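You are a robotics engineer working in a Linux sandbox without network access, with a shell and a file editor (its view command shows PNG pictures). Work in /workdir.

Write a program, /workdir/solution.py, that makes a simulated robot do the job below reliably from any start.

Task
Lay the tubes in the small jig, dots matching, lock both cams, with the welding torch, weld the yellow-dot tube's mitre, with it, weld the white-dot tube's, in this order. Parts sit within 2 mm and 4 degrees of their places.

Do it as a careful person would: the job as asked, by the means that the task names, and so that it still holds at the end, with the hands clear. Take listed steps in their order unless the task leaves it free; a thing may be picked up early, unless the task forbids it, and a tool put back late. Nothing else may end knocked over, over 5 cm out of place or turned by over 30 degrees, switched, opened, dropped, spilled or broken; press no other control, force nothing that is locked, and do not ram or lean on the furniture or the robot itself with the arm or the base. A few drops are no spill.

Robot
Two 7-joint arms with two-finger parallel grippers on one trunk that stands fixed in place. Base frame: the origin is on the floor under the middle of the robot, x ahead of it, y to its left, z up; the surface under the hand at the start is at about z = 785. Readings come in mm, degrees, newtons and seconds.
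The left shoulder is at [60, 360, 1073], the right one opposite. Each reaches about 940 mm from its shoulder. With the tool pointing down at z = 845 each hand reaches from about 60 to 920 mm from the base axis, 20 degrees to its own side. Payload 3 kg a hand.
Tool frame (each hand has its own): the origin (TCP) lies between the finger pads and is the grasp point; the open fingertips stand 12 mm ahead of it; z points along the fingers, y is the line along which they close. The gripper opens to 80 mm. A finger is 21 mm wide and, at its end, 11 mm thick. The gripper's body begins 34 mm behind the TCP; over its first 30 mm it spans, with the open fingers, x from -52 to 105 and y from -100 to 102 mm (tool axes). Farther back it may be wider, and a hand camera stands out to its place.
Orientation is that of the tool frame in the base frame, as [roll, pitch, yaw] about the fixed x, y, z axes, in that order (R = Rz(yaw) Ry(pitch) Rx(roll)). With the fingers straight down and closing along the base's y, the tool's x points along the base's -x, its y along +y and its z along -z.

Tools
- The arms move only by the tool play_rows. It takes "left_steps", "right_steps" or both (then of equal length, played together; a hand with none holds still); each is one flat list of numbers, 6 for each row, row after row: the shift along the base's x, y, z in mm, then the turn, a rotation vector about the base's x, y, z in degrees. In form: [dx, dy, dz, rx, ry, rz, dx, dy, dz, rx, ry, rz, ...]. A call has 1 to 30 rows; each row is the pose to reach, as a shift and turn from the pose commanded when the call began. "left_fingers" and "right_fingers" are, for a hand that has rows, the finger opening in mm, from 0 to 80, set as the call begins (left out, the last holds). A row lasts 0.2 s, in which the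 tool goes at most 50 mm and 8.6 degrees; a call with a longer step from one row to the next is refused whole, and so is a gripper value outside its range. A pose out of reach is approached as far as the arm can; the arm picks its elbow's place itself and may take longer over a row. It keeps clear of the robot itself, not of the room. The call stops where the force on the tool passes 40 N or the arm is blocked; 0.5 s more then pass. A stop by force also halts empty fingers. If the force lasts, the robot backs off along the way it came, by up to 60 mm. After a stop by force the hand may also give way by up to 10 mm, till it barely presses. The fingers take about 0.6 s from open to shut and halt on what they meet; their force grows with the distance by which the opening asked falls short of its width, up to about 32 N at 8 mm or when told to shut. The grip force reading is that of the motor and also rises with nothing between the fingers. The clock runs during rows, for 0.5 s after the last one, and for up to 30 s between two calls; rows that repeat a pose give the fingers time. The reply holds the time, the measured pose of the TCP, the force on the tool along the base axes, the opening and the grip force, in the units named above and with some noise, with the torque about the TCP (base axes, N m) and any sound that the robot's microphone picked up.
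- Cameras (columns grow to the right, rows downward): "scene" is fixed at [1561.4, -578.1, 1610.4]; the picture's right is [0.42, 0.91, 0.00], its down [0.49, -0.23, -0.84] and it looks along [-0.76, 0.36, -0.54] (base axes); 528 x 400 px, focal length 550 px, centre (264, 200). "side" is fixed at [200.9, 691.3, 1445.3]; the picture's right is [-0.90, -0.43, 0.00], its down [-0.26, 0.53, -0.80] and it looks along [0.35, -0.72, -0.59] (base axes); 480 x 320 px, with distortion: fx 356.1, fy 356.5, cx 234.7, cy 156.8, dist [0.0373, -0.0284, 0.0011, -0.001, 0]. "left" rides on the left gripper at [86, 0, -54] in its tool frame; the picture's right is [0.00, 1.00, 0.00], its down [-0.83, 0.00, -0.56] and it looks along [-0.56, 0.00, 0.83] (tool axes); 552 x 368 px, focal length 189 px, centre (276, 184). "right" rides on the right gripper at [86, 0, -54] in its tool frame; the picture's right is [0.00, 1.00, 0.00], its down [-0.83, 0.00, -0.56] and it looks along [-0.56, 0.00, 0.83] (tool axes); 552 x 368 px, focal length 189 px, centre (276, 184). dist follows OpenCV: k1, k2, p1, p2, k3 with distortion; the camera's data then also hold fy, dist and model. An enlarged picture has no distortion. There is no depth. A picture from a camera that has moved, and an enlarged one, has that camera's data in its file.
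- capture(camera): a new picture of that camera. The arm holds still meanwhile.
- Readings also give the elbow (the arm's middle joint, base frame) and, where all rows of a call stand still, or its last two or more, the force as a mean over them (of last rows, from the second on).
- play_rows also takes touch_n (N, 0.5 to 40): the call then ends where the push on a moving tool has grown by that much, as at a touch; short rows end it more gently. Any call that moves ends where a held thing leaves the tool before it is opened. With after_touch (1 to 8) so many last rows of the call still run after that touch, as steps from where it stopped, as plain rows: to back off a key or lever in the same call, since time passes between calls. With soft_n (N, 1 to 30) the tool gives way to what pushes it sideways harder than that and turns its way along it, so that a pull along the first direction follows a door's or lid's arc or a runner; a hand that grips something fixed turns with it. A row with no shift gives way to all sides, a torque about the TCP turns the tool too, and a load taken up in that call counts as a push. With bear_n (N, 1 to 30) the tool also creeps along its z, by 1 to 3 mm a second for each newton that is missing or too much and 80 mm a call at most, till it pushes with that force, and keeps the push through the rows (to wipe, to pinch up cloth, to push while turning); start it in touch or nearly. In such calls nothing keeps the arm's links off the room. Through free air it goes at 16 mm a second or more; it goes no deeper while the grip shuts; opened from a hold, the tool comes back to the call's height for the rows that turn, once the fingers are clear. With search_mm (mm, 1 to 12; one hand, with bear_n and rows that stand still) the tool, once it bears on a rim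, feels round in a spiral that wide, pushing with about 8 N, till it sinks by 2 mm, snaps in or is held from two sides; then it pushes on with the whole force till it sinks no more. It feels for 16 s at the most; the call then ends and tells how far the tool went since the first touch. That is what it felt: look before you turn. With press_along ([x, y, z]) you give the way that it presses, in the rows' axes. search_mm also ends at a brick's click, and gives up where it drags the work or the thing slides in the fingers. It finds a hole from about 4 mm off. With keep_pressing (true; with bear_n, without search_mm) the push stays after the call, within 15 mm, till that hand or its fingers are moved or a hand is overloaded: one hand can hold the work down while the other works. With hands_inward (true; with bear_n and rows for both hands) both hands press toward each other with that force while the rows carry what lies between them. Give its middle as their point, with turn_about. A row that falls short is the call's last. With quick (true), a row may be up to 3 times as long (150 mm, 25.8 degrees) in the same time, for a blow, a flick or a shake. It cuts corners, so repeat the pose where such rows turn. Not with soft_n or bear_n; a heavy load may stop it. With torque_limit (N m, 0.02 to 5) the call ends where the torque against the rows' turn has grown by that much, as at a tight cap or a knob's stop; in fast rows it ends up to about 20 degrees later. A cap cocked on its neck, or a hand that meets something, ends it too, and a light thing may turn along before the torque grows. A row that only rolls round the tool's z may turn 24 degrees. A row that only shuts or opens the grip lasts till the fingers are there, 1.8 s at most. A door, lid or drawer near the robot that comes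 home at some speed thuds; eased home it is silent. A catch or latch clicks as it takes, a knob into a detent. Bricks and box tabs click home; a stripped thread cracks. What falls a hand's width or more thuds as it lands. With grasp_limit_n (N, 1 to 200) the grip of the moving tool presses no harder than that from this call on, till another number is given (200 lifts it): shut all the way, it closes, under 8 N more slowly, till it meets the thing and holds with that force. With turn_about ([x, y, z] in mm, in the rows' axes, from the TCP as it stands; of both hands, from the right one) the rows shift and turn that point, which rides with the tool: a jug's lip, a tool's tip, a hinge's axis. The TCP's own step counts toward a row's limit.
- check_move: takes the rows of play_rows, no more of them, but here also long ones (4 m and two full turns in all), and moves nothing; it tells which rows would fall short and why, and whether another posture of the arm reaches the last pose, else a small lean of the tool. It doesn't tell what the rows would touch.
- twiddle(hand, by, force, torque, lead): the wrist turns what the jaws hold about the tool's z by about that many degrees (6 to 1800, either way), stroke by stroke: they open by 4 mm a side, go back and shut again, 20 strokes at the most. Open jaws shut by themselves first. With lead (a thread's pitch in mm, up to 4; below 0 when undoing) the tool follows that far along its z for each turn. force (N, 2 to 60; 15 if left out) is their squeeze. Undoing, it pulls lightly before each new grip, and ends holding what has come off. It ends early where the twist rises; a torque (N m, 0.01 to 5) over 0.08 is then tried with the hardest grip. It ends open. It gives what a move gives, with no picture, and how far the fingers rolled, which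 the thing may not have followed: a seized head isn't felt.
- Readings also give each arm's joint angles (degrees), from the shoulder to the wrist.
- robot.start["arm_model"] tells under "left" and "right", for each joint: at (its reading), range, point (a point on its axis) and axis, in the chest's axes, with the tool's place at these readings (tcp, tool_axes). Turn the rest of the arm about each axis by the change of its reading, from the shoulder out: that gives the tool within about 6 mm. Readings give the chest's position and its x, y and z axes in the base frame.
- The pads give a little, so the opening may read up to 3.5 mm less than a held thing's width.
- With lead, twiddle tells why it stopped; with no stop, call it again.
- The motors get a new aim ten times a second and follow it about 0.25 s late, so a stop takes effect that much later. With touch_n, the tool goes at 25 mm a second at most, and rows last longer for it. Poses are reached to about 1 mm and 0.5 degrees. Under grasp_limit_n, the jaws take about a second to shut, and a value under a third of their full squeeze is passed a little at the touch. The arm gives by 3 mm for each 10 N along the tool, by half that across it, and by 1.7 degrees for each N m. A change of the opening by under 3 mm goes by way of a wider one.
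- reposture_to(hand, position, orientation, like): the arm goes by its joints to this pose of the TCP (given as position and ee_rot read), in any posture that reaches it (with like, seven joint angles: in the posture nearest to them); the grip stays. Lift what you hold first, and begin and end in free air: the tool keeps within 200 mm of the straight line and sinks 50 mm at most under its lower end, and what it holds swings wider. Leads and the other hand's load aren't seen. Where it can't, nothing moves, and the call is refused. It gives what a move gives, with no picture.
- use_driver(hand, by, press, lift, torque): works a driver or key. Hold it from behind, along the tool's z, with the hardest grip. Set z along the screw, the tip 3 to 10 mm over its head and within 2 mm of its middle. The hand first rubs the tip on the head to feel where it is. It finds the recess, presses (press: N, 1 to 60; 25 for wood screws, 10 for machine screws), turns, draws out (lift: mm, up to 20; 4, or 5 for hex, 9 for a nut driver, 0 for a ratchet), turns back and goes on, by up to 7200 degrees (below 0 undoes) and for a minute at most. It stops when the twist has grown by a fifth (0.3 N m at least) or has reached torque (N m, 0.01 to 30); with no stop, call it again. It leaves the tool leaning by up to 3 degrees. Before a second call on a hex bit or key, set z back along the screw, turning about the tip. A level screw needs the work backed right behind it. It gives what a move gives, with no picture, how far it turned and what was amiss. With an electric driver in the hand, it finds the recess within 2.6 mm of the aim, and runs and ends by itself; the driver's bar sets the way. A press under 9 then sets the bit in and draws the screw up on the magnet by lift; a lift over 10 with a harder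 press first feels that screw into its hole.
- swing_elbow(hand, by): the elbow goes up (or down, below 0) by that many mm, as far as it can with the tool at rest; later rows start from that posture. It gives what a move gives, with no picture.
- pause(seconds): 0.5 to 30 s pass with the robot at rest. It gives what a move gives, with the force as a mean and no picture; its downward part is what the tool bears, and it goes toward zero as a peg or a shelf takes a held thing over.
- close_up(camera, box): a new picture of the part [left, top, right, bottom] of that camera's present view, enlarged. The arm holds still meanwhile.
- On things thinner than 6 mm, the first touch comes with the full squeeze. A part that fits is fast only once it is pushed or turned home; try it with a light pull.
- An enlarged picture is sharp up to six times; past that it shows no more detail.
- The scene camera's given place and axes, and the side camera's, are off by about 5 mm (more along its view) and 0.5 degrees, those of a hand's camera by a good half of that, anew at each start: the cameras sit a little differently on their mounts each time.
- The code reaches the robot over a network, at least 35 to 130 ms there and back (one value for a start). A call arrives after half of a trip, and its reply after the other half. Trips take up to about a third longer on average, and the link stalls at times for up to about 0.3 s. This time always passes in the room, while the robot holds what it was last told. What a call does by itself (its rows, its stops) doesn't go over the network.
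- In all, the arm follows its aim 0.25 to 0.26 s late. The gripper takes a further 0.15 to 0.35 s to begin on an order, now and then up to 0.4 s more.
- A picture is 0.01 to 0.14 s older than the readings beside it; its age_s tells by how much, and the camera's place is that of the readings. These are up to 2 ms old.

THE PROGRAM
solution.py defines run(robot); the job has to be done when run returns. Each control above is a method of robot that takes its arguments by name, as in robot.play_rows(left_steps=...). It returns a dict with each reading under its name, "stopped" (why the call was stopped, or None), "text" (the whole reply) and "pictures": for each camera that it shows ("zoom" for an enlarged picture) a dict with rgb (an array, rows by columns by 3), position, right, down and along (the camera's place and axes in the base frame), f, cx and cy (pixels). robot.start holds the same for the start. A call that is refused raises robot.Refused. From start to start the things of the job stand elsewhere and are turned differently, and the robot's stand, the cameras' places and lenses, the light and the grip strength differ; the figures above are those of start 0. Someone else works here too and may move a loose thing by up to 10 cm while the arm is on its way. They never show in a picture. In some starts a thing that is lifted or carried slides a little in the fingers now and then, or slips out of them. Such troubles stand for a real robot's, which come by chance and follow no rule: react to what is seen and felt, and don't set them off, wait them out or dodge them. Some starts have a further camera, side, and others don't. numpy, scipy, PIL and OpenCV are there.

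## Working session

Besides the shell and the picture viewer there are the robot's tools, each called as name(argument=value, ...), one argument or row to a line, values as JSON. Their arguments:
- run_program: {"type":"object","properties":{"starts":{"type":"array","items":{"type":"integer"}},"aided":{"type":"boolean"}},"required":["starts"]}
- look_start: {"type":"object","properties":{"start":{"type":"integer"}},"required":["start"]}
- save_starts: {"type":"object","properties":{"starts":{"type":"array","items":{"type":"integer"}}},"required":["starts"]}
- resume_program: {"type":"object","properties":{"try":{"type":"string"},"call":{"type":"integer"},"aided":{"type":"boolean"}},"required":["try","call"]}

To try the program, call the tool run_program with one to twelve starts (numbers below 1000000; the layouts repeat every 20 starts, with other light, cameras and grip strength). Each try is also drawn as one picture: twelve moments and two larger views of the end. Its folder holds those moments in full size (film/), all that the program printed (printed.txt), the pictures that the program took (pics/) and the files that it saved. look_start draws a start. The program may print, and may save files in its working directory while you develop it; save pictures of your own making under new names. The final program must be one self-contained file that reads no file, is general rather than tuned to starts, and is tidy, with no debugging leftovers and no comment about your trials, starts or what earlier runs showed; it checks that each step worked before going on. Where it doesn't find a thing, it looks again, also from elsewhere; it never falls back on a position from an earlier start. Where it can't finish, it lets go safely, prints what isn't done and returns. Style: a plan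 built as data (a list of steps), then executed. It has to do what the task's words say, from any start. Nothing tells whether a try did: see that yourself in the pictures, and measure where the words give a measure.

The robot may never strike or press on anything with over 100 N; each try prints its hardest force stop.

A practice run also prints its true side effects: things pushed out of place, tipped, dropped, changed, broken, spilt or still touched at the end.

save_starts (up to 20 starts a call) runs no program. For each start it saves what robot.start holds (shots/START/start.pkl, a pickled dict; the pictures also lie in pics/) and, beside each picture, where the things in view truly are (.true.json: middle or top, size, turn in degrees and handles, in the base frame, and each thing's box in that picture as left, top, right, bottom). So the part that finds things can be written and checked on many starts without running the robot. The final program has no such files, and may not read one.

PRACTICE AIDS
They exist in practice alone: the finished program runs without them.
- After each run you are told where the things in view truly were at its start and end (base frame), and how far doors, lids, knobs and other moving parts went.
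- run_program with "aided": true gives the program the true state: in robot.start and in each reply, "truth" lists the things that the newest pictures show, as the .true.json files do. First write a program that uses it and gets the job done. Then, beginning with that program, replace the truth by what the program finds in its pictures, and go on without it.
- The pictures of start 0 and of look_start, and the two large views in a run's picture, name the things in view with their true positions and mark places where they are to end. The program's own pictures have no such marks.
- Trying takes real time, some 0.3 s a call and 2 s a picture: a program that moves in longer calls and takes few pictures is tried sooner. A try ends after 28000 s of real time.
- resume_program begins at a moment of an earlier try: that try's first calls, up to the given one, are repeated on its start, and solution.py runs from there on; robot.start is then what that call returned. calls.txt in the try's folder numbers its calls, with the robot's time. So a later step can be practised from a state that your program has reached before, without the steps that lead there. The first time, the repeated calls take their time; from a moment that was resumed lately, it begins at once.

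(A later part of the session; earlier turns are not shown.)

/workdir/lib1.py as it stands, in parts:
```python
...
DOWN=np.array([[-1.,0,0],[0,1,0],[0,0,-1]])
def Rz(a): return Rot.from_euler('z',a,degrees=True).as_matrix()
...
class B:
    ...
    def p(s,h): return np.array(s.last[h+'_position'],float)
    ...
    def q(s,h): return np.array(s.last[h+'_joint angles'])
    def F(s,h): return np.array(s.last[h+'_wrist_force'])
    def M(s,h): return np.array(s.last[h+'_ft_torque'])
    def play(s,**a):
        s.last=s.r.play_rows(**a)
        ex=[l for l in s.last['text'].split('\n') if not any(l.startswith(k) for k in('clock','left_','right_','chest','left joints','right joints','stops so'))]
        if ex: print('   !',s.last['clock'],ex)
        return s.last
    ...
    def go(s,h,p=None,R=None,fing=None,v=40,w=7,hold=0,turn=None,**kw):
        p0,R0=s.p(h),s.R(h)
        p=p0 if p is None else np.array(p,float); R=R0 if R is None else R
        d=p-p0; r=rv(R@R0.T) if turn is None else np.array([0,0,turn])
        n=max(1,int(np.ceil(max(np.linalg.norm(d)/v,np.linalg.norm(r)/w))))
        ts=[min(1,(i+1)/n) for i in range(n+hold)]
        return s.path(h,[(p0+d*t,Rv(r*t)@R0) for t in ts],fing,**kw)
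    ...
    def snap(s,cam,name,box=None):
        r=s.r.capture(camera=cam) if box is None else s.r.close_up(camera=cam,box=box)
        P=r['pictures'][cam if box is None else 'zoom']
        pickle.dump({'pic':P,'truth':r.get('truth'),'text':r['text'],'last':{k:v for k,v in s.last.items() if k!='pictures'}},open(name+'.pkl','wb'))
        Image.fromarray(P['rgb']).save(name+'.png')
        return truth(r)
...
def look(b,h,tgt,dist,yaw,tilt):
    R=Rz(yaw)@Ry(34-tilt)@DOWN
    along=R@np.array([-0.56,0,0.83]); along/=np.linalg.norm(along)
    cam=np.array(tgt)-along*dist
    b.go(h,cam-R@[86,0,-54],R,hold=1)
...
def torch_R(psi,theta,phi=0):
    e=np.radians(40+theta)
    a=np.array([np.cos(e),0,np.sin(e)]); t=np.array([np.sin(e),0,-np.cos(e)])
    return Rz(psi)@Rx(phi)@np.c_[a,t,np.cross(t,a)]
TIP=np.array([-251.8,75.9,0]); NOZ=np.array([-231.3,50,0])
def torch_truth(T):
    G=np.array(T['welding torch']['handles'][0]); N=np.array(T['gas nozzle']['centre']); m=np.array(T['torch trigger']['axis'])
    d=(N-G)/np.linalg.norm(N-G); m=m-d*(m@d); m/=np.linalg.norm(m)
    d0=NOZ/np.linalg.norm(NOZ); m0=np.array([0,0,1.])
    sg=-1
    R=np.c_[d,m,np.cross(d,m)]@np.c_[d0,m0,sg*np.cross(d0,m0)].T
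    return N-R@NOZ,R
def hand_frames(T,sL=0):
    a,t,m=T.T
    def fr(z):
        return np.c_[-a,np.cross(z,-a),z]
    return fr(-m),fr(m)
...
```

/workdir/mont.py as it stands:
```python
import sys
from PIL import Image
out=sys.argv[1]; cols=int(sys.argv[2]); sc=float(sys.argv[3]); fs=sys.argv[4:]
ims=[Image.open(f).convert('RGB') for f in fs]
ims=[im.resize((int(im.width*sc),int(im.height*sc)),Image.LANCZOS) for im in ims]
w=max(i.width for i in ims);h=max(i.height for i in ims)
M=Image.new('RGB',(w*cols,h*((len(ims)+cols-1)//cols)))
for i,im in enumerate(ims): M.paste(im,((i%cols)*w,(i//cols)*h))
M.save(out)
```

View /workdir/v/fin.png

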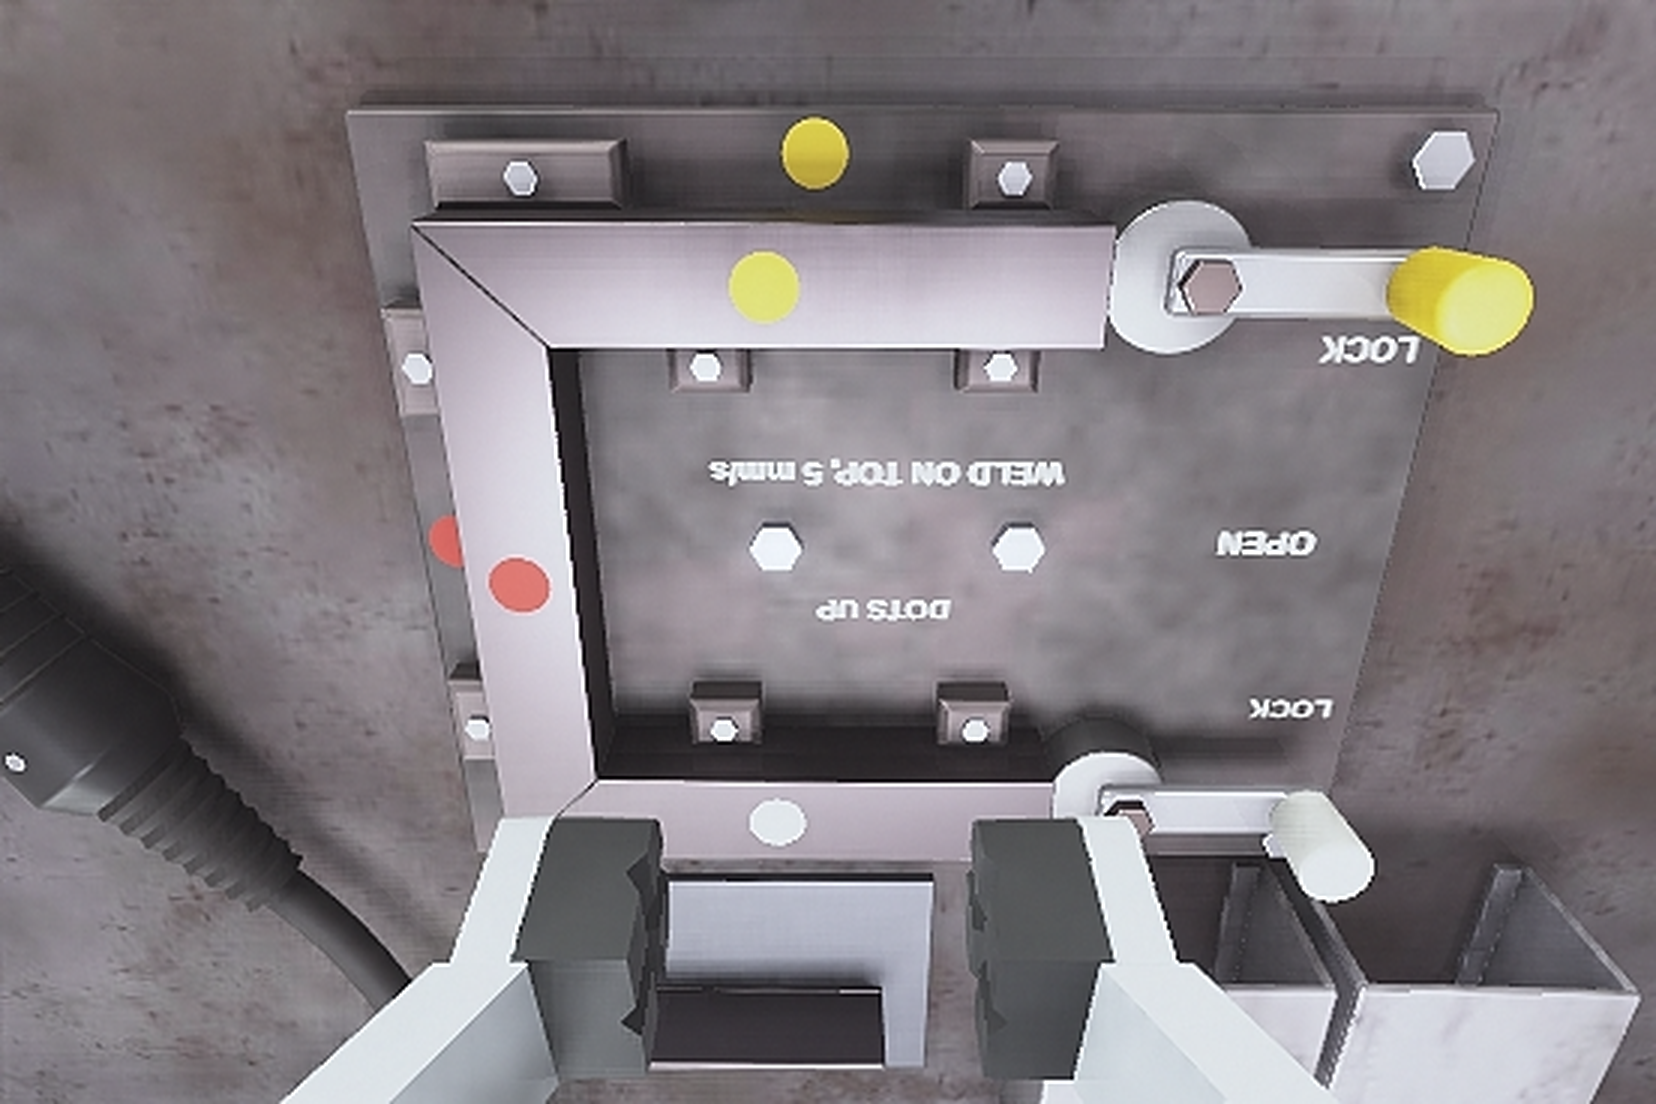

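```bash
cd /workdir && R=runs/013_start5 && python3 mont.py v/w13c.png 2 1.5 $R/pinch_yellow.png $R/pinch_white.png $R/film/09_164s.png $R/film/08_146s.png
```

```text
(no output)
```

View /workdir/v/w13c.png

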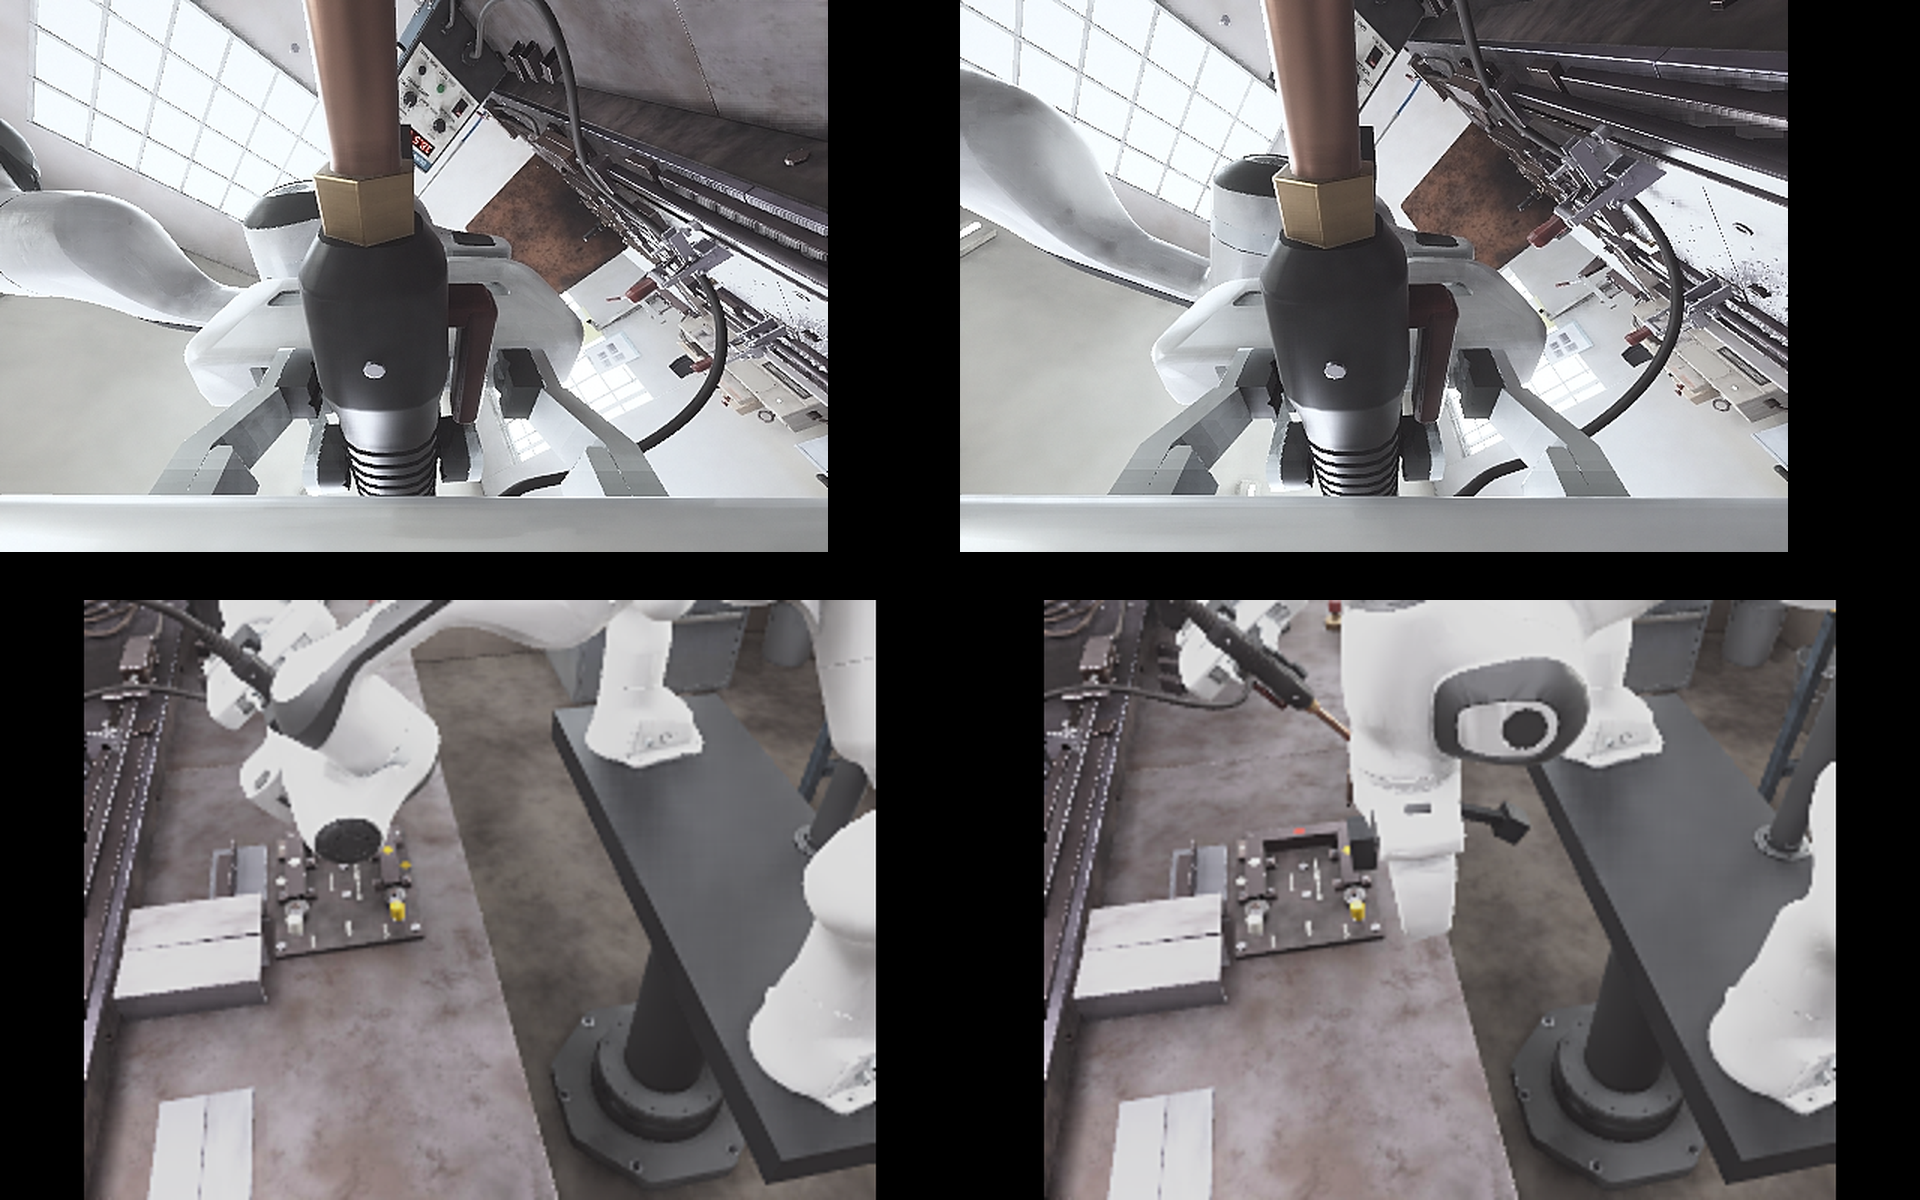

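```bash
cd /workdir && cat > e2.py <<'EOF'
def tt(b,tag):
    T=b.snap('right','tmp')
    G,R=torch_truth(T)
    Rh=b.R('right'); loc=Rh.T@R
    print(tag,'tip',G+R@TIP,'tip in hand',Rh.T@(G+R@TIP-b.p('right')),'t in hand',loc[:,1],'F',b.F('right'),'M tool',Rh.T@b.M('right'),'FL',b.F('left'))
    return G,R
def zoom(b,h,X,name,half=46):
    R=b.R(h); c=b.p(h)+R@[86,0,-54]; d=X-c
    al=R@[-0.559,0,0.829]; dn=R@[-0.829,0,-0.559]; rt=R[:,1]
    u=276+189.3*d@rt/(d@al); v=184+189.3*d@dn/(d@al)
    return b.snap(h,name,[int(u-half),int(v-half*2/3),int(u+half),int(v+half*2/3)])
def run(robot):
    b=B(robot); h='right'
    T=b.snap('right','tmp')
    c=(np.array(T['white cam lever']['pivot'])+T['yellow cam lever']['pivot'])/2
    O=np.array([round(c[0]/5)*5,c[1]-147.5,795])
    G,RT=torch_truth(T); print(G,RT)
    a=RT[:,0]; yaw=np.degrees(np.arctan2(a[1],a[0])); R0=Rz(yaw)@DOWN
    g=G+8*a; g[2]=802
    b.go(h,g+[0,0,100],R0,fing=60); b.go(h,g,R0,v=15,hold=1)
    b.go(h,fing=0,hold=4); tt(b,'gripped')
    b.go(h,g+[0,0,150],v=25); G,RT=tt(b,'lifted')
    def aim(tip,Rw,G,RT,**kw):
        D=Rw@RT.T
        return b.go(h,tip+D@(b.p(h)-G-RT@TIP),D@b.R(h),**kw)
    Rw=torch_R(10,12)
    b.go(h,g+[0,0,300],Rw@RT.T@R0,v=20,w=5); G,RT=tt(b,'turned'); print(b.q(h))
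    for name,sx,h0,h1 in [('yellow',-1,3,3),('white',1,5,22)]:
        A=O+[79*sx,-11.5,25+h0]; E=O+[56*sx,11.5,25+h1]
        aim(A+[0,0,30],Rw,G,RT,v=20,w=4); G,RT=tt(b,'over')
        X=G+RT@TIP
        for k,yw in enumerate((-100,-50)):
            look(b,'left',X+[0,0,10],210,yw,60); print(b.q('left')); zoom(b,'left',X+[0,0,15],f'tip_{name}{k}'); b.snap('left',f'tipw_{name}{k}')
        b.go('left',b.p('left')+[0,120,80])
        aim(A,RT,G,RT,v=8,hold=1); G,RT=tt(b,'at'); print('want',A,b.q(h))
        RR,RL=hand_frames(RT)
        pl=b.p(h)+b.R(h)@[35,-4.5,3]
        b.go('left',pl-RL[:,2]*150,RL,fing=56); print('left',b.q('left'))
        b.go('left',pl-RL[:,2]*50,RL,fing=56); b.go('left',pl,RL,v=10,hold=1); print('left',b.q('left'),RL.T@(b.p('left')-pl))
        G,RT=tt(b,'ready')
        tiph=b.R(h).T@(G+RT@TIP-b.p(h))
        d=[(E-A)*(i+1)/29 for i in range(29)]+[E-A+[0,0,25]]
        rows=[float(x) for v in d for x in np.r_[v,0,0,0]]
        b.play(left_steps=rows,right_steps=rows,left_fingers=39)
        r0=dict(b.last); print('tip by hand during',b.p(h)+b.R(h)@tiph-E-[0,0,25])
        b.play(left_steps=[0]*6,left_fingers=62); print('tip by hand after',b.p(h)+b.R(h)@tiph-E-[0,0,25])
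        print('during',r0['left_finger_gap'],r0['left_grip_force'],r0['left_wrist_force'],r0['right_wrist_force'],r0['right_ft_torque'],r0['right_position'],b.p(h))
        G,RT=tt(b,'after'); print('want',E)
        b.go('left',b.p('left')-RL[:,2]*150,v=20)
        X=G+RT@TIP
        look(b,'left',X,210,-90,60); zoom(b,'left',X,f'after_{name}'); zoom(b,'left',(A+E)/2,f'bead_{name}')
    b.go('left',[500,300,1050],DOWN,fing=80)
    b.go(h,g+[0,0,300],v=20); b.go(h,g+[0,0,150],R0,v=20,w=5); b.go(h,g+[0,0,30],R0,v=20); tt(b,'back'); b.go(h,g,R0,v=5,touch_n=8)
    b.go(h,fing=60,hold=2); b.go(h,g+[0,0,150]); tt(b,'left it')
    for name,sx in [('y',-1),('w',1)]:
        X=O+[67.5*sx,0,25]
        look(b,h,X,150,0,0); zoom(b,h,X,'top_'+name)
EOF
cat lib1.py e2.py > solution.py
```

```text
(no output)
```

resume_program(
  try="012_start5",
  call=66,
  aided=true,
)

```text
start 5: the program ran to its end; ended at 222 s after 66 calls; force stops 0; side effects: none; picture: runs/014_start5/film.png
truly, at the start (base frame, mm): mitred bar middle [549.0, 204.0, 797.0], turned 66.0 degrees; yellow-dot tube middle [653.0, 379.0, 797.0], turned 34.0 degrees; white-dot tube middle [515.0, 375.0, 797.0], turned -80.0 degrees; welding torch middle [592.0, -313.0, 801.0], turned -2.0 degrees; angle bracket middle [787.0, -50.0, 804.0], turned -90.0 degrees; fillet base plate middle [770.0, -50.0, 787.0], turned -90.0 degrees; torch trigger middle [603.0, -294.0, 802.0], turned to -0.0 degrees (shut 0.0, open 8.0); white cam lever middle [670.0, 60.0, 811.0], turned to 90.0 degrees (shut 0.0, open 90.0); yellow cam lever middle [560.0, 60.0, 811.0], turned to 90.0 degrees (shut 0.0, open 90.0); near frame rail middle [946.0, -8.0, 869.0], turned -90.0 degrees; channel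 offcut middle [810.0, 79.0, 810.0], turned -90.0 degrees; near clamp arm middle [969.0, -281.0, 900.0], turned to 1.3 degrees (shut 0.0, open 85.0); near clamp handle middle [1001.0, -281.0, 950.0], turned to -0.0 degrees (shut 0.0, open 60.0); torch cable middle [922.0, -379.0, 852.0]; channel offcut middle [810.0, 156.0, 810.0], turned -92.0 degrees; gas nozzle middle [473.0, -431.0, 800.0], turned -2.0 degrees
truly, at the end (base frame, mm): mitred bar middle [615.0, -88.0, 807.0], turned -90.0 degrees; yellow-dot tube middle [548.0, -30.0, 807.0], turned -90.0 degrees; white-dot tube middle [683.0, -30.0, 807.0], turned -90.0 degrees; welding torch middle [595.0, -313.0, 802.0], turned -1.0 degrees; fillet base plate middle [770.0, -50.0, 787.0], turned -90.0 degrees; angle bracket middle [787.0, -50.0, 804.0], turned -90.0 degrees; white cam lever middle [683.0, 72.0, 811.0], turned to -0.0 degrees (shut 0.0, open 90.0); channel offcut middle [810.0, 79.0, 810.0], turned -90.0 degrees; yellow cam lever middle [548.0, 72.0, 811.0], turned to 0.0 degrees (shut 0.0, open 90.0); torch trigger middle [605.0, -293.0, 802.0], turned to -0.0 degrees (shut 0.0, open 8.0); near frame rail middle [946.0, -8.0, 869.0], turned -90.0 degrees; channel offcut middle [810.0, 156.0, 810.0], turned -92.0 degrees; near clamp arm middle [969.0, -281.0, 900.0], turned to 1.3 degrees (shut 0.0, open 85.0); torch cable middle [918.0, -373.0, 852.0]; near clamp handle middle [1001.0, -281.0, 950.0], turned to -0.0 degrees (shut 0.0, open 60.0); butt joint plate middle [764.0, 390.0, 787.0], turned -90.0 degrees
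truly, parts that move: torch trigger turns from 0 (shut) to 8 (open) degrees: -0 at the start, -0 to 8 on the way, -0 at the end; white cam lever turns from 0 (shut) to 90 (open) degrees: 90 at the start, -0 to 90 on the way, -0 at the end; yellow cam lever turns from 0 (shut) to 90 (open) degrees: 90 at the start, 0 to 90 on the way, 0 at the end; near clamp arm turns from 0 (shut) to 85 (open) degrees: 1.3 at the start, 1.3 to 1.3 on the way, 1.3 at the end; near clamp handle turns from 0 (shut) to 60 (open) degrees: -0 at the start, -0 to -0 on the way, -0 at the end; first ram pusher slides from 0 (shut) to 25 (open) mm: 21.7 at the start, 21.7 to 21.7 on the way, 21.7 at the end
   0.06] F [ 0.2 -0.9 -6.8] M tool [ 0.05 -0.07  0.38] FL [ 0.3 -0.2  0.1]
want [536. -99. 823.] [ -7.8  23.6  17.3 107.5  80.8  83.6 -91.1]
left [119.7 -70.1 -90.9 129.9  60.1  18.1 -99. ]
left [ 145.7  -79.6  -90.2  111.7   61.9    4.7 -104.7] [-0.48  0.79 -0.03]
ready tip [536.78 -97.43 823.94] tip in hand [258.66 -78.88  18.74] t in hand [-0.02 -1.    0.06] F [ 1.3 -0.3 -7. ] M tool [ 0.07 -0.14  0.42] FL [-0.5  0.6  0. ]
   ! 159.3 ['heard: click']
tip by hand during [ 1.31  0.98 -0.54]
tip by hand after [-0.37  0.91  0.55]
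during 43.4 19.2 [-3.6, -0.6, 1.2] [5.0, 0.6, -8.5] [-0.02, 0.31, -0.18] [658.3, -59.1, 1099.7] [ 657.1  -59.2 1100.6]
after tip [558.82 -74.5  847.94] tip in hand [258.93 -79.44  19.34] t in hand [-0.02 -1.    0.05] F [ 0.5 -1.4 -7.1] M tool [ 0.04 -0.15  0.38] FL [-0.5  0.   0.2]
want [559. -76. 823.]
over tip [694.66 -95.43 854.91] tip in hand [258.98 -79.55  21.33] t in hand [-0.01 -1.    0.05] F [-0.2 -0.1 -5.5] M tool [ 0.02 -0.04  0.34] FL [ 0.4 -0.7 -0.8]
[ 163.7  -59.2 -118.3   80.5  -29.3   56.6  -60.5]
[ 161.5  -41.6 -123.8  107.3  -48.5   29.    11.9]
at tip [ 693.65 -100.5   825.9 ] tip in hand [258.35 -79.06  20.76] t in hand [-0.02 -1.    0.05] F [ 0.   0.5 -6. ] M tool [ 0.04 -0.05  0.31] FL [ 0.8 -0.3 -0.1]
want [694. -99. 825.] [ -3.3  54.5  16.   58.5  72.2  87.2 -72.5]
left [135.4 -98.6 -88.3 100.2 -16.1  25.1 -43.5]
left [159.9 -89.  -92.9  79.5   7.6  20.6 -58.7] [ 0.46  0.3  -0.18]
ready tip [ 693.65 -100.5   825.9 ] tip in hand [258.36 -78.9   20.84] t in hand [-0.02 -1.    0.05] F [ 0.6 -0.5 -6.6] M tool [ 0.06 -0.08  0.31] FL [0.1 0.5 0.5]
   ! 192.2 ['heard: click']
tip by hand during [ 0.13 -1.52 -0.32]
tip by hand after [-0.08 -0.95  1.19]
during 43.4 19.2 [0.3, 0.0, 0.6] [0.2, 0.0, -8.6] [0.02, 0.34, -0.08] [770.4, -60.5, 1118.2] [ 770.3  -60.4 1119.7]
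after tip [670.66 -75.32 867.91] tip in hand [258.45 -79.01  22.5 ] t in hand [-0.02 -1.    0.05] F [ 0.2  0.4 -7.1] M tool [ 0.05 -0.12  0.37] FL [-0.3  0.1 -0.2]
want [671. -76. 842.]
back tip [ 475.64 -464.91  809.3 ] tip in hand [258.85 -78.26  22.19] t in hand [-0.01 -1.    0.05] F [-0.4 -1.  -5.2] M tool [-0.02 -0.06 -0.09] FL [0.1 0.7 0.4]
left it tip [ 480.14 -467.    801.18] tip in hand [253.83 -84.29 151.21] t in hand [-0.03 -1.    0.03] F [ 0.6 -0.4  0.1] M tool [-0.02  0.01 -0.  ] FL [-0.3 -0.1 -0.3]
   ! 222.3 ['right hand out of reach, approached as far as the arm can: row 4 (row 4: the arm is stretched; short by 35.0 mm and 0.0 degrees)']
```

```bash
cd /workdir && R=runs/014_start5 && head -12 $R/printed.txt | cut -c1-250; python3 mont.py v/w14.png 3 1 $R/tip_yellow0.png $R/tip_yellow1.png $R/tipw_yellow0.png $R/tip_white0.png $R/tip_white1.png $R/tipw_white1.png $R/after_yellow.png $R/after_white.png $R/bead_yellow.png $R/bead_white.png $R/top_y.png $R/top_w.png
```

```text
[ 622.5  -247.61  803.99] [[ 0.78  0.62  0.04]
 [ 0.62 -0.78 -0.06]
 [ 0.   -0.07  1.  ]]
gripped tip [ 473.13 -463.99  798.26] tip in hand [259.9  -76.19   1.88] t in hand [-0.   -1.    0.06] F [-0.3 -0.1  0.6] M tool [0.01 0.06 0.03] FL [-0.4  0.6  0. ]
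lifted tip [ 476.78 -465.86  926.72] tip in hand [256.67 -81.02  25.1 ] t in hand [-0.02 -1.    0.05] F [ 0.   0.1 -5.6] M tool [-0.1   0.08  0.01] FL [-0.7  0.1 -1.3]
turned tip [ 531.58 -270.48  849.85] tip in hand [258.73 -78.59  17.1 ] t in hand [-0.01 -1.    0.06] F [ 0.9 -0.3 -7. ] M tool [-0.05  0.01  0.32] FL [ 0.  -0.7 -0.5]
[-18.1  20.8   9.8 105.9  70.6  99.6 -89.6]
over tip [535.78 -97.43 851.94] tip in hand [258.94 -79.48  17.61] t in hand [-0.02 -1.    0.06] F [ 0.1 -0.3 -7.1] M tool [ 0.03 -0.13  0.41] FL [0.3 0.2 0.3]
[ 46.5  17.1 -13.5 116.9  42.3  43.6 -96.5]
[ 65.7   8.6 -20.  136.7  27.2  10.  -29.4]
at tip [536.78 -97.43 823.94] tip in hand [258.42 -78.89  18.49] t in hand [-0.02 -1.    0.06] F [ 0.2 -0.9 -6.8] M tool [ 0.05 -0.07  0.38] FL [ 0.3 -0.2  0.1]
want [536. -99. 823.] [ -7.8  23.6  17.3 107.5  80.8  83.6 -91.1]
```

View /workdir/v/w14.png

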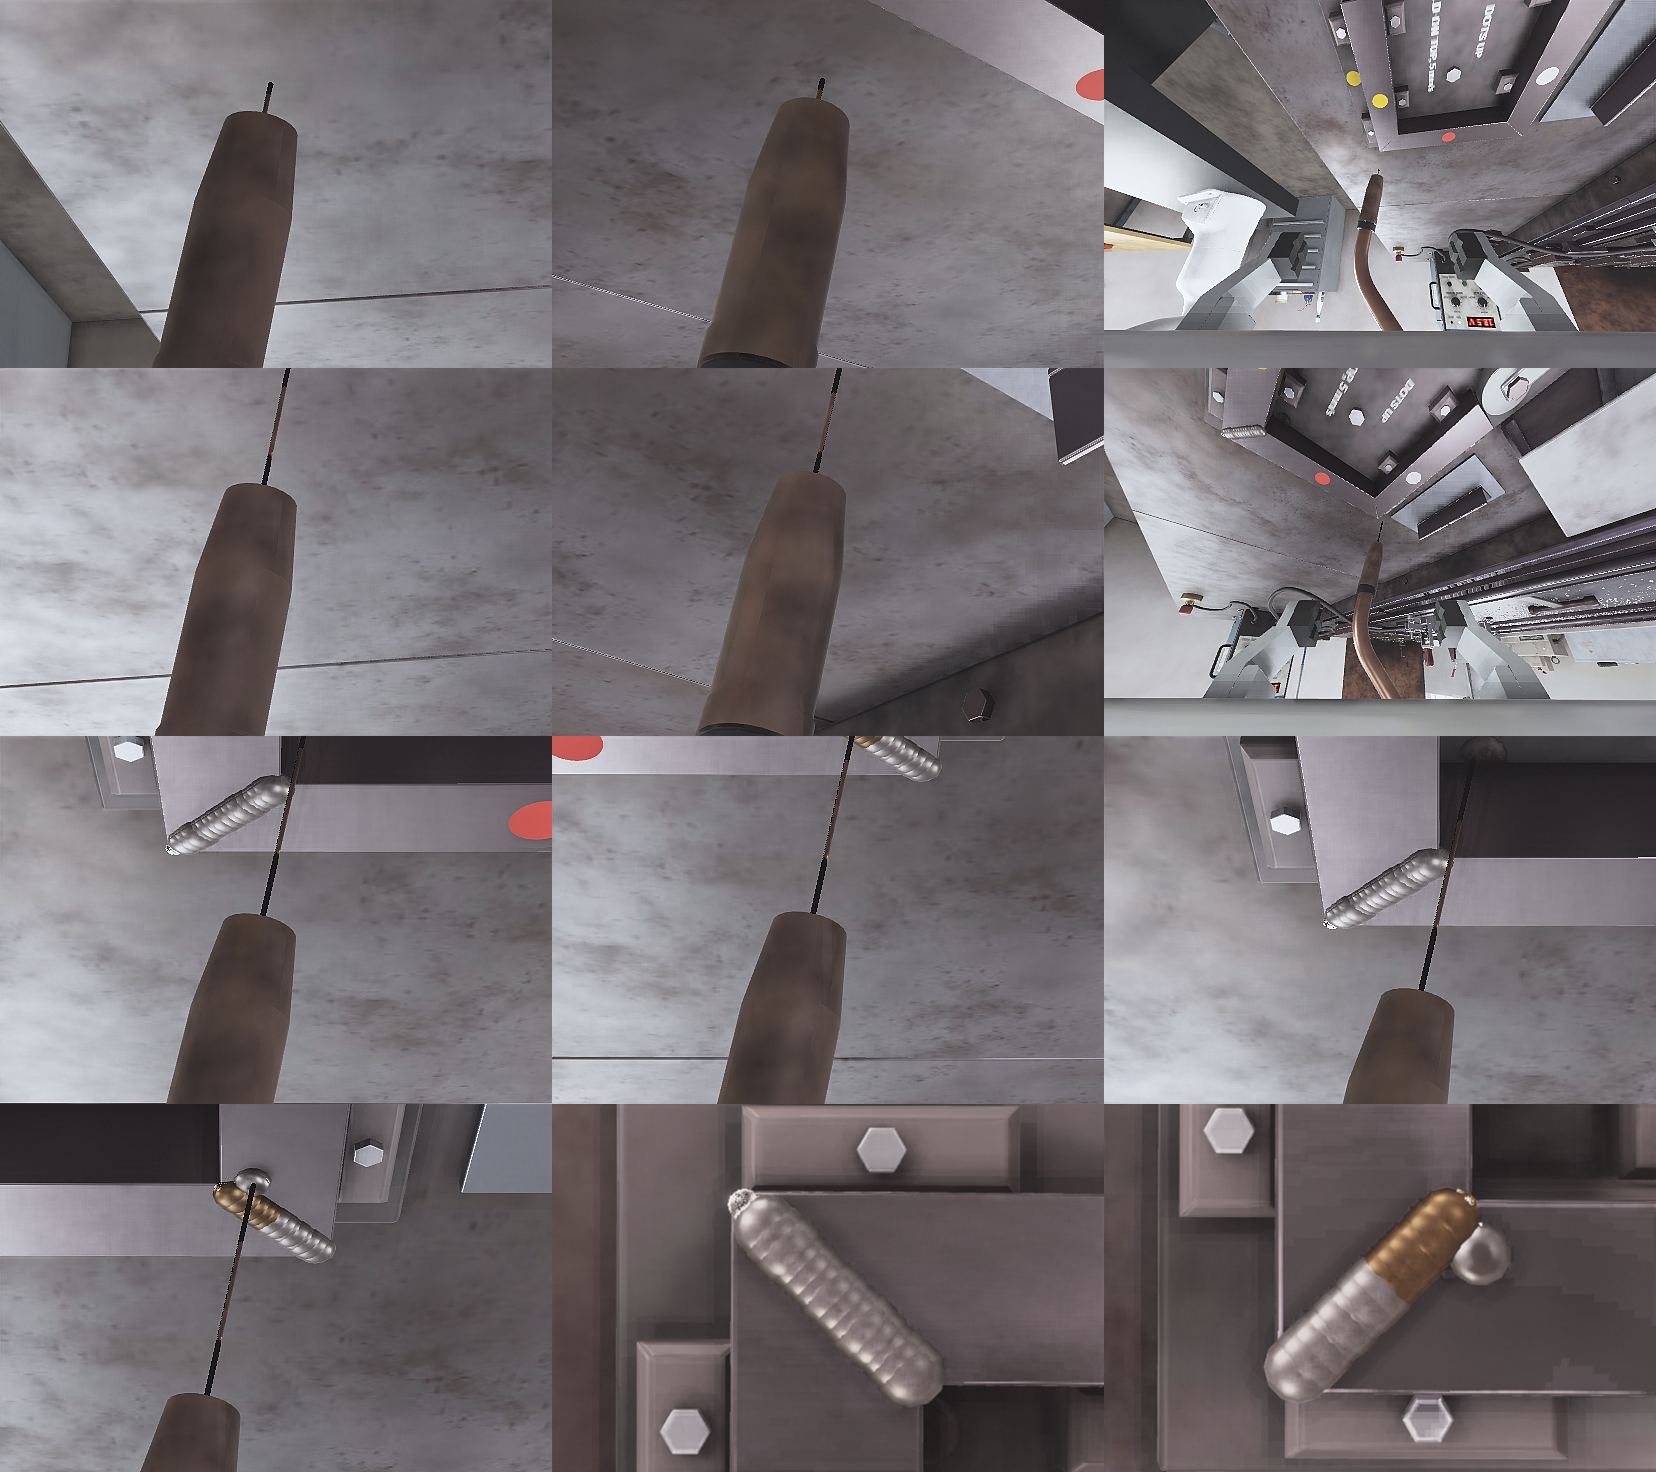

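```bash
cd /workdir && python3 - <<'EOF'
s=open('e2.py').read()
i=s.index("    for name,sx,h0,h1"); j=s.index("    b.go('left',[500,300,1050]")
new='''    def thumb():
        Rr=b.R(h); k=np.radians(10)
        x=Rr@[np.cos(k),-np.sin(k),0]; z=-Rr[:,2]; RL=np.c_[x,np.cross(z,x),z]
        return b.p(h)+Rr@[22,-30,2]+RL@[8,-35+3,0],RL
    for name,sx in [('yellow',-1),('white',1)]:
        A=O+[80*sx,-12.5,25+5]; E=O+[55*sx,12.5,25+5]; u=(E-A)/np.linalg.norm(E-A); n=np.cross([0,0,1],u)
        aim(A+[0,0,30],Rw,G,RT,v=20,w=4); G,RT=tt(b,'over')
        aim(A+0.7*u,RT,G,RT,v=8,hold=1); G,RT=tt(b,'at'); print('want',A,b.q(h))
        pl,RL=thumb()
        b.go('left',pl-RL[:,2]*150,RL,fing=70); print('left',b.q('left'))
        b.go('left',pl-RL[:,2]*50,RL); b.go('left',pl,RL,v=10,hold=1); print('left',b.q('left'),RL.T@(b.p('left')-pl))
        G,RT=tt(b,'ready'); b.snap('left','thumb_'+name)
        tiph=b.R(h).T@(G+RT@TIP-b.p(h))
        if name=='yellow':
            v=np.r_[[3]*6,[4]*5,[5]*4,[6]*4,[7.5]*3,[9]*3,[11]*3]; d=[u*x for x in np.cumsum(v*0.2)]
        else: d=[u*34*(i+1)/28+n*7*(i+1)/28 for i in range(28)]
        d=[np.zeros(3)]+d+[d[-1]]
        e=pl-b.p('left')
        push=[e-RL[:,1]*10.5]*29+[e]
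        b.play(left_steps=[float(x) for v,w in zip(d,push) for x in np.r_[v+w,0,0,0]],right_steps=[float(x) for v in d for x in np.r_[v,0,0,0]])
        G,RT=tt(b,'after'); print('want',A+0.7*u+d[-1])
        b.go('left',b.p('left')-RL[:,2]*150,v=20)
        b.go(h,b.p(h)+[0,0,30],v=10); G,RT=tt(b,'up')
    b.go(h,b.p(h)+[-50,-50,120],v=20); G,RT=tt(b,'air'); tiph=b.R(h).T@(G+RT@TIP-b.p(h)); t0=G+RT@TIP
    pl,RL=thumb()
    b.go('left',pl-RL[:,2]*150,RL,fing=70); b.go('left',pl-RL[:,2]*50,RL); b.go('left',pl,RL,v=10,hold=1)
    for x in [2,4,5,6,7,8,9,10,11,12,13,11,9,8,7,6,5,0]:
        b.go('left',pl-RL[:,1]*x,RL,hold=3); T=b.snap('right','tmp')
        print(x,round(-RL[:,1]@(b.p('left')-pl),1),'trig',T['torch trigger']['now'],'FL',RL.T@b.F('left'),'tip by hand',b.p(h)+b.R(h)@tiph-t0,'true',(lambda G,RT:G+RT@TIP-t0)(*torch_truth(T)))
    b.go('left',b.p('left')-RL[:,2]*150,v=20)
'''
s=s[:i]+new+s[j:]
s=s.replace("look(b,h,X,150,0,0)","look(b,h,X,150,0,15)")
open('e3.py','w').write(s)
EOF
cat lib1.py e3.py > solution.py
```

```text
(no output)
```

resume_program(
  try="012_start5",
  call=66,
  aided=true,
)

```text
start 5: the program ran to its end; ended at 238 s after 92 calls; force stops 0; side effects: none; picture: runs/015_start5/film.png
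truly, at the start (base frame, mm): mitred bar middle [549.0, 204.0, 797.0], turned 66.0 degrees; yellow-dot tube middle [653.0, 379.0, 797.0], turned 34.0 degrees; white-dot tube middle [515.0, 375.0, 797.0], turned -80.0 degrees; welding torch middle [592.0, -313.0, 801.0], turned -2.0 degrees; angle bracket middle [787.0, -50.0, 804.0], turned -90.0 degrees; fillet base plate middle [770.0, -50.0, 787.0], turned -90.0 degrees; torch trigger middle [603.0, -294.0, 802.0], turned to -0.0 degrees (shut 0.0, open 8.0); white cam lever middle [670.0, 60.0, 811.0], turned to 90.0 degrees (shut 0.0, open 90.0); yellow cam lever middle [560.0, 60.0, 811.0], turned to 90.0 degrees (shut 0.0, open 90.0); near frame rail middle [946.0, -8.0, 869.0], turned -90.0 degrees; channel offcut middle [810.0, 79.0, 810.0], turned -90.0 degrees; near clamp arm middle [969.0, -281.0, 900.0], turned to 1.3 degrees (shut 0.0, open 85.0); near clamp handle middle [1001.0, -281.0, 950.0], turned to -0.0 degrees (shut 0.0, open 60.0); torch cable middle [922.0, -379.0, 852.0]; channel offcut middle [810.0, 156.0, 810.0], turned -92.0 degrees; gas nozzle middle [473.0, -431.0, 800.0], turned -2.0 degrees
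truly, at the end (base frame, mm): mitred bar middle [615.0, -88.0, 807.0], turned -90.0 degrees; yellow-dot tube middle [548.0, -30.0, 807.0], turned -90.0 degrees; white-dot tube middle [683.0, -30.0, 807.0], turned -90.0 degrees; welding torch middle [591.0, -315.0, 802.0], turned -1.0 degrees; angle bracket middle [787.0, -50.0, 804.0], turned -90.0 degrees; fillet base plate middle [770.0, -50.0, 787.0], turned -90.0 degrees; white cam lever middle [683.0, 72.0, 811.0], turned to -0.0 degrees (shut 0.0, open 90.0); channel offcut middle [810.0, 79.0, 810.0], turned -90.0 degrees; yellow cam lever middle [548.0, 72.0, 811.0], turned to 0.0 degrees (shut 0.0, open 90.0); torch trigger middle [601.0, -295.0, 802.0], turned to -0.0 degrees (shut 0.0, open 8.0); near frame rail middle [946.0, -8.0, 869.0], turned -90.0 degrees; channel offcut middle [810.0, 156.0, 810.0], turned -92.0 degrees; near clamp arm middle [969.0, -281.0, 900.0], turned to 1.3 degrees (shut 0.0, open 85.0); torch cable middle [917.0, -374.0, 852.0]; near clamp handle middle [1001.0, -281.0, 950.0], turned to -0.0 degrees (shut 0.0, open 60.0); butt joint plate middle [764.0, 390.0, 787.0], turned -90.0 degrees
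truly, parts that move: torch trigger turns from 0 (shut) to 8 (open) degrees: -0 at the start, -0 to 8 on the way, -0 at the end; white cam lever turns from 0 (shut) to 90 (open) degrees: 90 at the start, -0 to 90 on the way, -0 at the end; yellow cam lever turns from 0 (shut) to 90 (open) degrees: 90 at the start, 0 to 90 on the way, 0 at the end; near clamp arm turns from 0 (shut) to 85 (open) degrees: 1.3 at the start, 1.3 to 1.3 on the way, 1.3 at the end; near clamp handle turns from 0 (shut) to 60 (open) degrees: -0 at the start, -0 to -0 on the way, -0 at the end; first ram pusher slides from 0 (shut) to 25 (open) mm: 21.7 at the start, 21.7 to 21.7 on the way, 21.7 at the end
-1.    0.05] F [ 0.3  0.1 -6.4] M tool [ 0.04 -0.11  0.34] FL [ 0.7  0.4 -0.2]
want [665.51 -80.41 825.  ]
up tip [664.66 -79.43 855.91] tip in hand [258.3  -77.93  18.42] t in hand [-0.01 -1.    0.05] F [ 0.   0.1 -6. ] M tool [ 0.04 -0.15  0.36] FL [ 0.1 -0.4 -0.2]
air tip [ 614.6  -130.44  974.89] tip in hand [257.58 -78.74  17.4 ] t in hand [-0.01 -1.    0.05] F [ 0.9 -1.1 -7.7] M tool [-0.03 -0.17  0.47] FL [ 0.   0.2 -0.2]
2 1.4 trig -0.0 FL [-0.07 -0.06  0.11] tip by hand [0.15 0.23 0.11] true [0.06 1.12 0.02]
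4 3.8 trig 0.6 FL [ 0.4   2.13 -0.41] tip by hand [ 0.  -0.2  0.2] true [-1.06  1.11 -0.01]
5 4.7 trig 1.6 FL [-0.8   2.12 -1.26] tip by hand [-0.52 -0.51  0.07] true [-1.12 -0.   -0.03]
6 5.8 trig 2.6 FL [-1.15  1.73  0.37] tip by hand [-1.29  0.01  0.16] true [-2.12  1.   -0.03]
7 7.1 trig 3.8 FL [-1.51  3.32 -0.51] tip by hand [-1.39  0.01  0.16] true [-2.12  1.   -0.03]
8 7.4 trig 4.2 FL [-2.01  2.35 -0.45] tip by hand [-1.25 -0.22  0.35] true [-2.06  1.11 -0.01]
   ! 194.5 ['heard: click']
9 8.8 trig 5.7 FL [-0.92  3.01 -0.83] tip by hand [-1.39  0.01  0.36] true [-2.06  1.01 -0.01]
10 9.5 trig 6.7 FL [-2.67  3.48 -0.93] tip by hand [-1.35 -0.42  0.25] true [-2.12  1.11 -0.02]
11 11.0 trig 8.0 FL [-1.87  4.72 -1.  ] tip by hand [-1.35 -0.32  0.45] true [-2.06  1.11 -0.01]
12 11.3 trig 8.0 FL [-1.41  4.22 -0.11] tip by hand [-1.59  0.31  0.76] true [-3.24  2.1   0.95]
13 12.3 trig 8.0 FL [-2.22  6.15  0.13] tip by hand [-2.52  0.5   1.63] true [-4.3   2.1   1.94]
11 11.6 trig 8.0 FL [-0.93  4.73 -2.05] tip by hand [-1.2  -0.75  1.04] true [-3.21  0.92  0.95]
9 10.4 trig 7.3 FL [-0.72  4.15 -2.05] tip by hand [-0.38 -0.84  0.56] true [-3.21  0.92  0.95]
8 8.7 trig 5.4 FL [-0.66  3.38 -0.83] tip by hand [-0.52 -0.21  0.37] true [-3.21  2.03  0.95]
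7 7.2 trig 4.0 FL [-0.02  1.49 -0.02] tip by hand [ 0.1 -0.1  0.6] true [-2.21  2.03  0.95]
6 6.3 trig 3.3 FL [ 0.06  1.67 -0.73] tip by hand [-0.42 -0.11  0.67] true [-2.21  2.03  0.95]
5 5.4 trig 2.1 FL [0.42 1.87 0.98] tip by hand [-0.08  0.7   0.61] true [-2.21  3.03  0.95]
0 0.0 trig -0.0 FL [-0.08  0.28 -0.46] tip by hand [0.25 0.23 0.31] true [-2.21  2.03  0.95]
back tip [ 471.16 -465.02  825.01] tip in hand [263.03 -75.75   7.93] t in hand [-0.   -1.    0.02] F [-1.   0.5 -6.9] M tool [-0.02 -0.01 -0.12] FL [-0.2  0.8 -0.1]
left it tip [ 473.72 -468.01  801.17] tip in hand [262.59 -78.97 149.31] t in hand [-0.02 -1.    0.04] F [-0.1 -0.1 -0.8] M tool [-0.02  0.01 -0.02] FL [-0.5  0.2 -0.5]
```

```bash
cd /workdir && R=runs/015_start5 && head -34 $R/printed.txt | cut -c1-200; python3 mont.py v/w15.png 2 1.4 $R/top_y.png $R/top_w.png $R/thumb_yellow.png $R/thumb_white.png
```

```text
[ 622.5  -247.61  803.99] [[ 0.78  0.62  0.04]
 [ 0.62 -0.78 -0.06]
 [ 0.   -0.07  1.  ]]
gripped tip [ 473.22 -464.98  798.26] tip in hand [259.54 -77.47   1.54] t in hand [-0.   -1.    0.06] F [0.8 0.9 0.4] M tool [-0.03 -0.01 -0.01] FL [-0.4  0.6  0. ]
lifted tip [ 477.77 -464.86  928.77] tip in hand [256.93 -79.83  23.06] t in hand [-0.02 -1.    0.06] F [-0.1  0.  -6.1] M tool [-0.1   0.1   0.02] FL [ 0.7 -1.1  0.1]
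turned tip [ 529.47 -270.76  851.82] tip in hand [258.55 -78.51  15.2 ] t in hand [-0.01 -1.    0.06] F [ 0.4 -0.2 -6.1] M tool [0.01 0.06 0.3 ] FL [ 1.   0.3 -0.3]
[-18.1  20.    9.5 107.1  71.5  99.  -89.5]
over tip [534.79 -99.7  854.93] tip in hand [258.53 -78.52  14.03] t in hand [-0.01 -1.    0.05] F [ 0.4 -0.3 -6.9] M tool [ 0.03 -0.14  0.42] FL [ 0.3  0.9 -0.8]
at tip [535.75 -99.52 825.93] tip in hand [258.08 -78.62  14.86] t in hand [-0.01 -1.    0.06] F [-0.5 -0.6 -6.7] M tool [ 0.04 -0.15  0.4 ] FL [-0.2 -0.4  0.6]
want [ 535. -100.  825.] [ -7.6  23.3  17.2 107.8  81.   84.  -91.3]
left [ 126.8  -40.6 -107.1  127.6   90.1   49.3 -122.8]
left [ 151.8  -49.3 -111.2  110.    98.2   36.4 -127.2] [-0.55  0.51  0.2 ]
ready tip [535.81 -98.51 824.94] tip in hand [258.62 -78.68  15.26] t in hand [-0.01 -1.    0.06] F [ 0.8 -1.  -7.4] M tool [ 0.01 -0.1   0.41] FL [ 0.6  0.3 -0.2]
   ! 152.2 ['heard: click']
after tip [559.91 -74.59 824.96] tip in hand [257.55 -79.04  15.21] t in hand [-0.02 -1.    0.05] F [ 0.6 -0.6 -6. ] M tool [ 0.06 -0.1   0.38] FL [ 1.  -0.4  0.1]
want [558.76 -76.24 825.  ]
up tip [559.79 -74.62 854.93] tip in hand [258.13 -78.3   15.73] t in hand [-0.01 -1.    0.05] F [-0.6 -2.  -6.8] M tool [-0.   -0.15  0.41] FL [1.  0.3 0.2]
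over tip [694.74 -98.32 854.93] tip in hand [258.44 -78.17  16.4 ] t in hand [-0.01 -1.    0.05] F [ 0.1 -1.  -6.9] M tool [ 0.04 -0.14  0.38] FL [0.2 0.7 0.1]
at tip [694.74 -99.32 824.93] tip in hand [258.14 -78.51  17.45] t in hand [-0.02 -1.    0.06] F [ 0.4 -0.1 -7. ] M tool [ 0.05 -0.09  0.31] FL [-0.5 -0.6  0.2]
want [ 695. -100.  825.] [ -3.2  54.5  15.9  59.   73.   87.  -73.2]
left [ 147.9  -53.7 -122.6   94.9   73.7   50.  -105.1]
left [ 163.6  -72.1 -109.5   76.2   54.5   31.4  -95.6] [-0.23  0.12 -0.36]
ready tip [694.79 -99.48 824.94] tip in hand [258.2  -78.6   17.38] t in hand [-0.02 -1.    0.05] F [-1.9  1.4 -6.8] M tool [ 0.05 -0.06  0.34] FL [-0.7  0.1  0. ]
   ! 172.2 ['heard: click']
after tip [665.66 -80.54 824.9 ] tip in hand [258.14 -78.13  17.12] t in hand [-0.01 -1.    0.05] F [ 0.3  0.1 -6.4] M tool [ 0.04 -0.11  0.34] FL [ 0.7  0.4 -0.2]
want [665.51 -80.41 825.  ]
up tip [664.66 -79.43 855.91] tip in hand [258.3  -77.93  18.42] t in hand [-0.01 -1.    0.05] F [ 0.   0.1 -6. ] M tool [ 0.04 -0.15  0.36] FL [ 0.1 -0.4 -0.2]
air tip [ 614.6  -130.44  974.89] tip in hand [257.58 -78.74  17.4 ] t in hand [-0.01 -1.    0.05] F [ 0.9 -1.1 -7.7] M tool [-0.03 -0.17  0.47] FL [ 0.   0.2 -0.2]
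2 1.4 trig -0.0 FL [-0.07 -0.06  0.11] tip by hand [0.15 0.23 0.11] true [0.06 1.12 0.02]
4 3.8 trig 0.6 FL [ 0.4   2.13 -0.41] tip by hand [ 0.  -0.2  0.2] true [-1.06  1.11 -0.01]
5 4.7 trig 1.6 FL [-0.8   2.12 -1.26] tip by hand [-0.52 -0.51  0.07] true [-1.12 -0.   -0.03]
6 5.8 trig 2.6 FL [-1.15  1.73  0.37] tip by hand [-1.29  0.01  0.16] true [-2.12  1.   -0.03]
7 7.1 trig 3.8 FL [-1.51  3.32 -0.51] tip by hand [-1.39  0.01  0.16] true [-2.12  1.   -0.03]
8 7.4 trig 4.2 FL [-2.01  2.35 -0.45] tip by hand [-1.25 -0.22  0.35] true [-2.06  1.11 -0.01]
```

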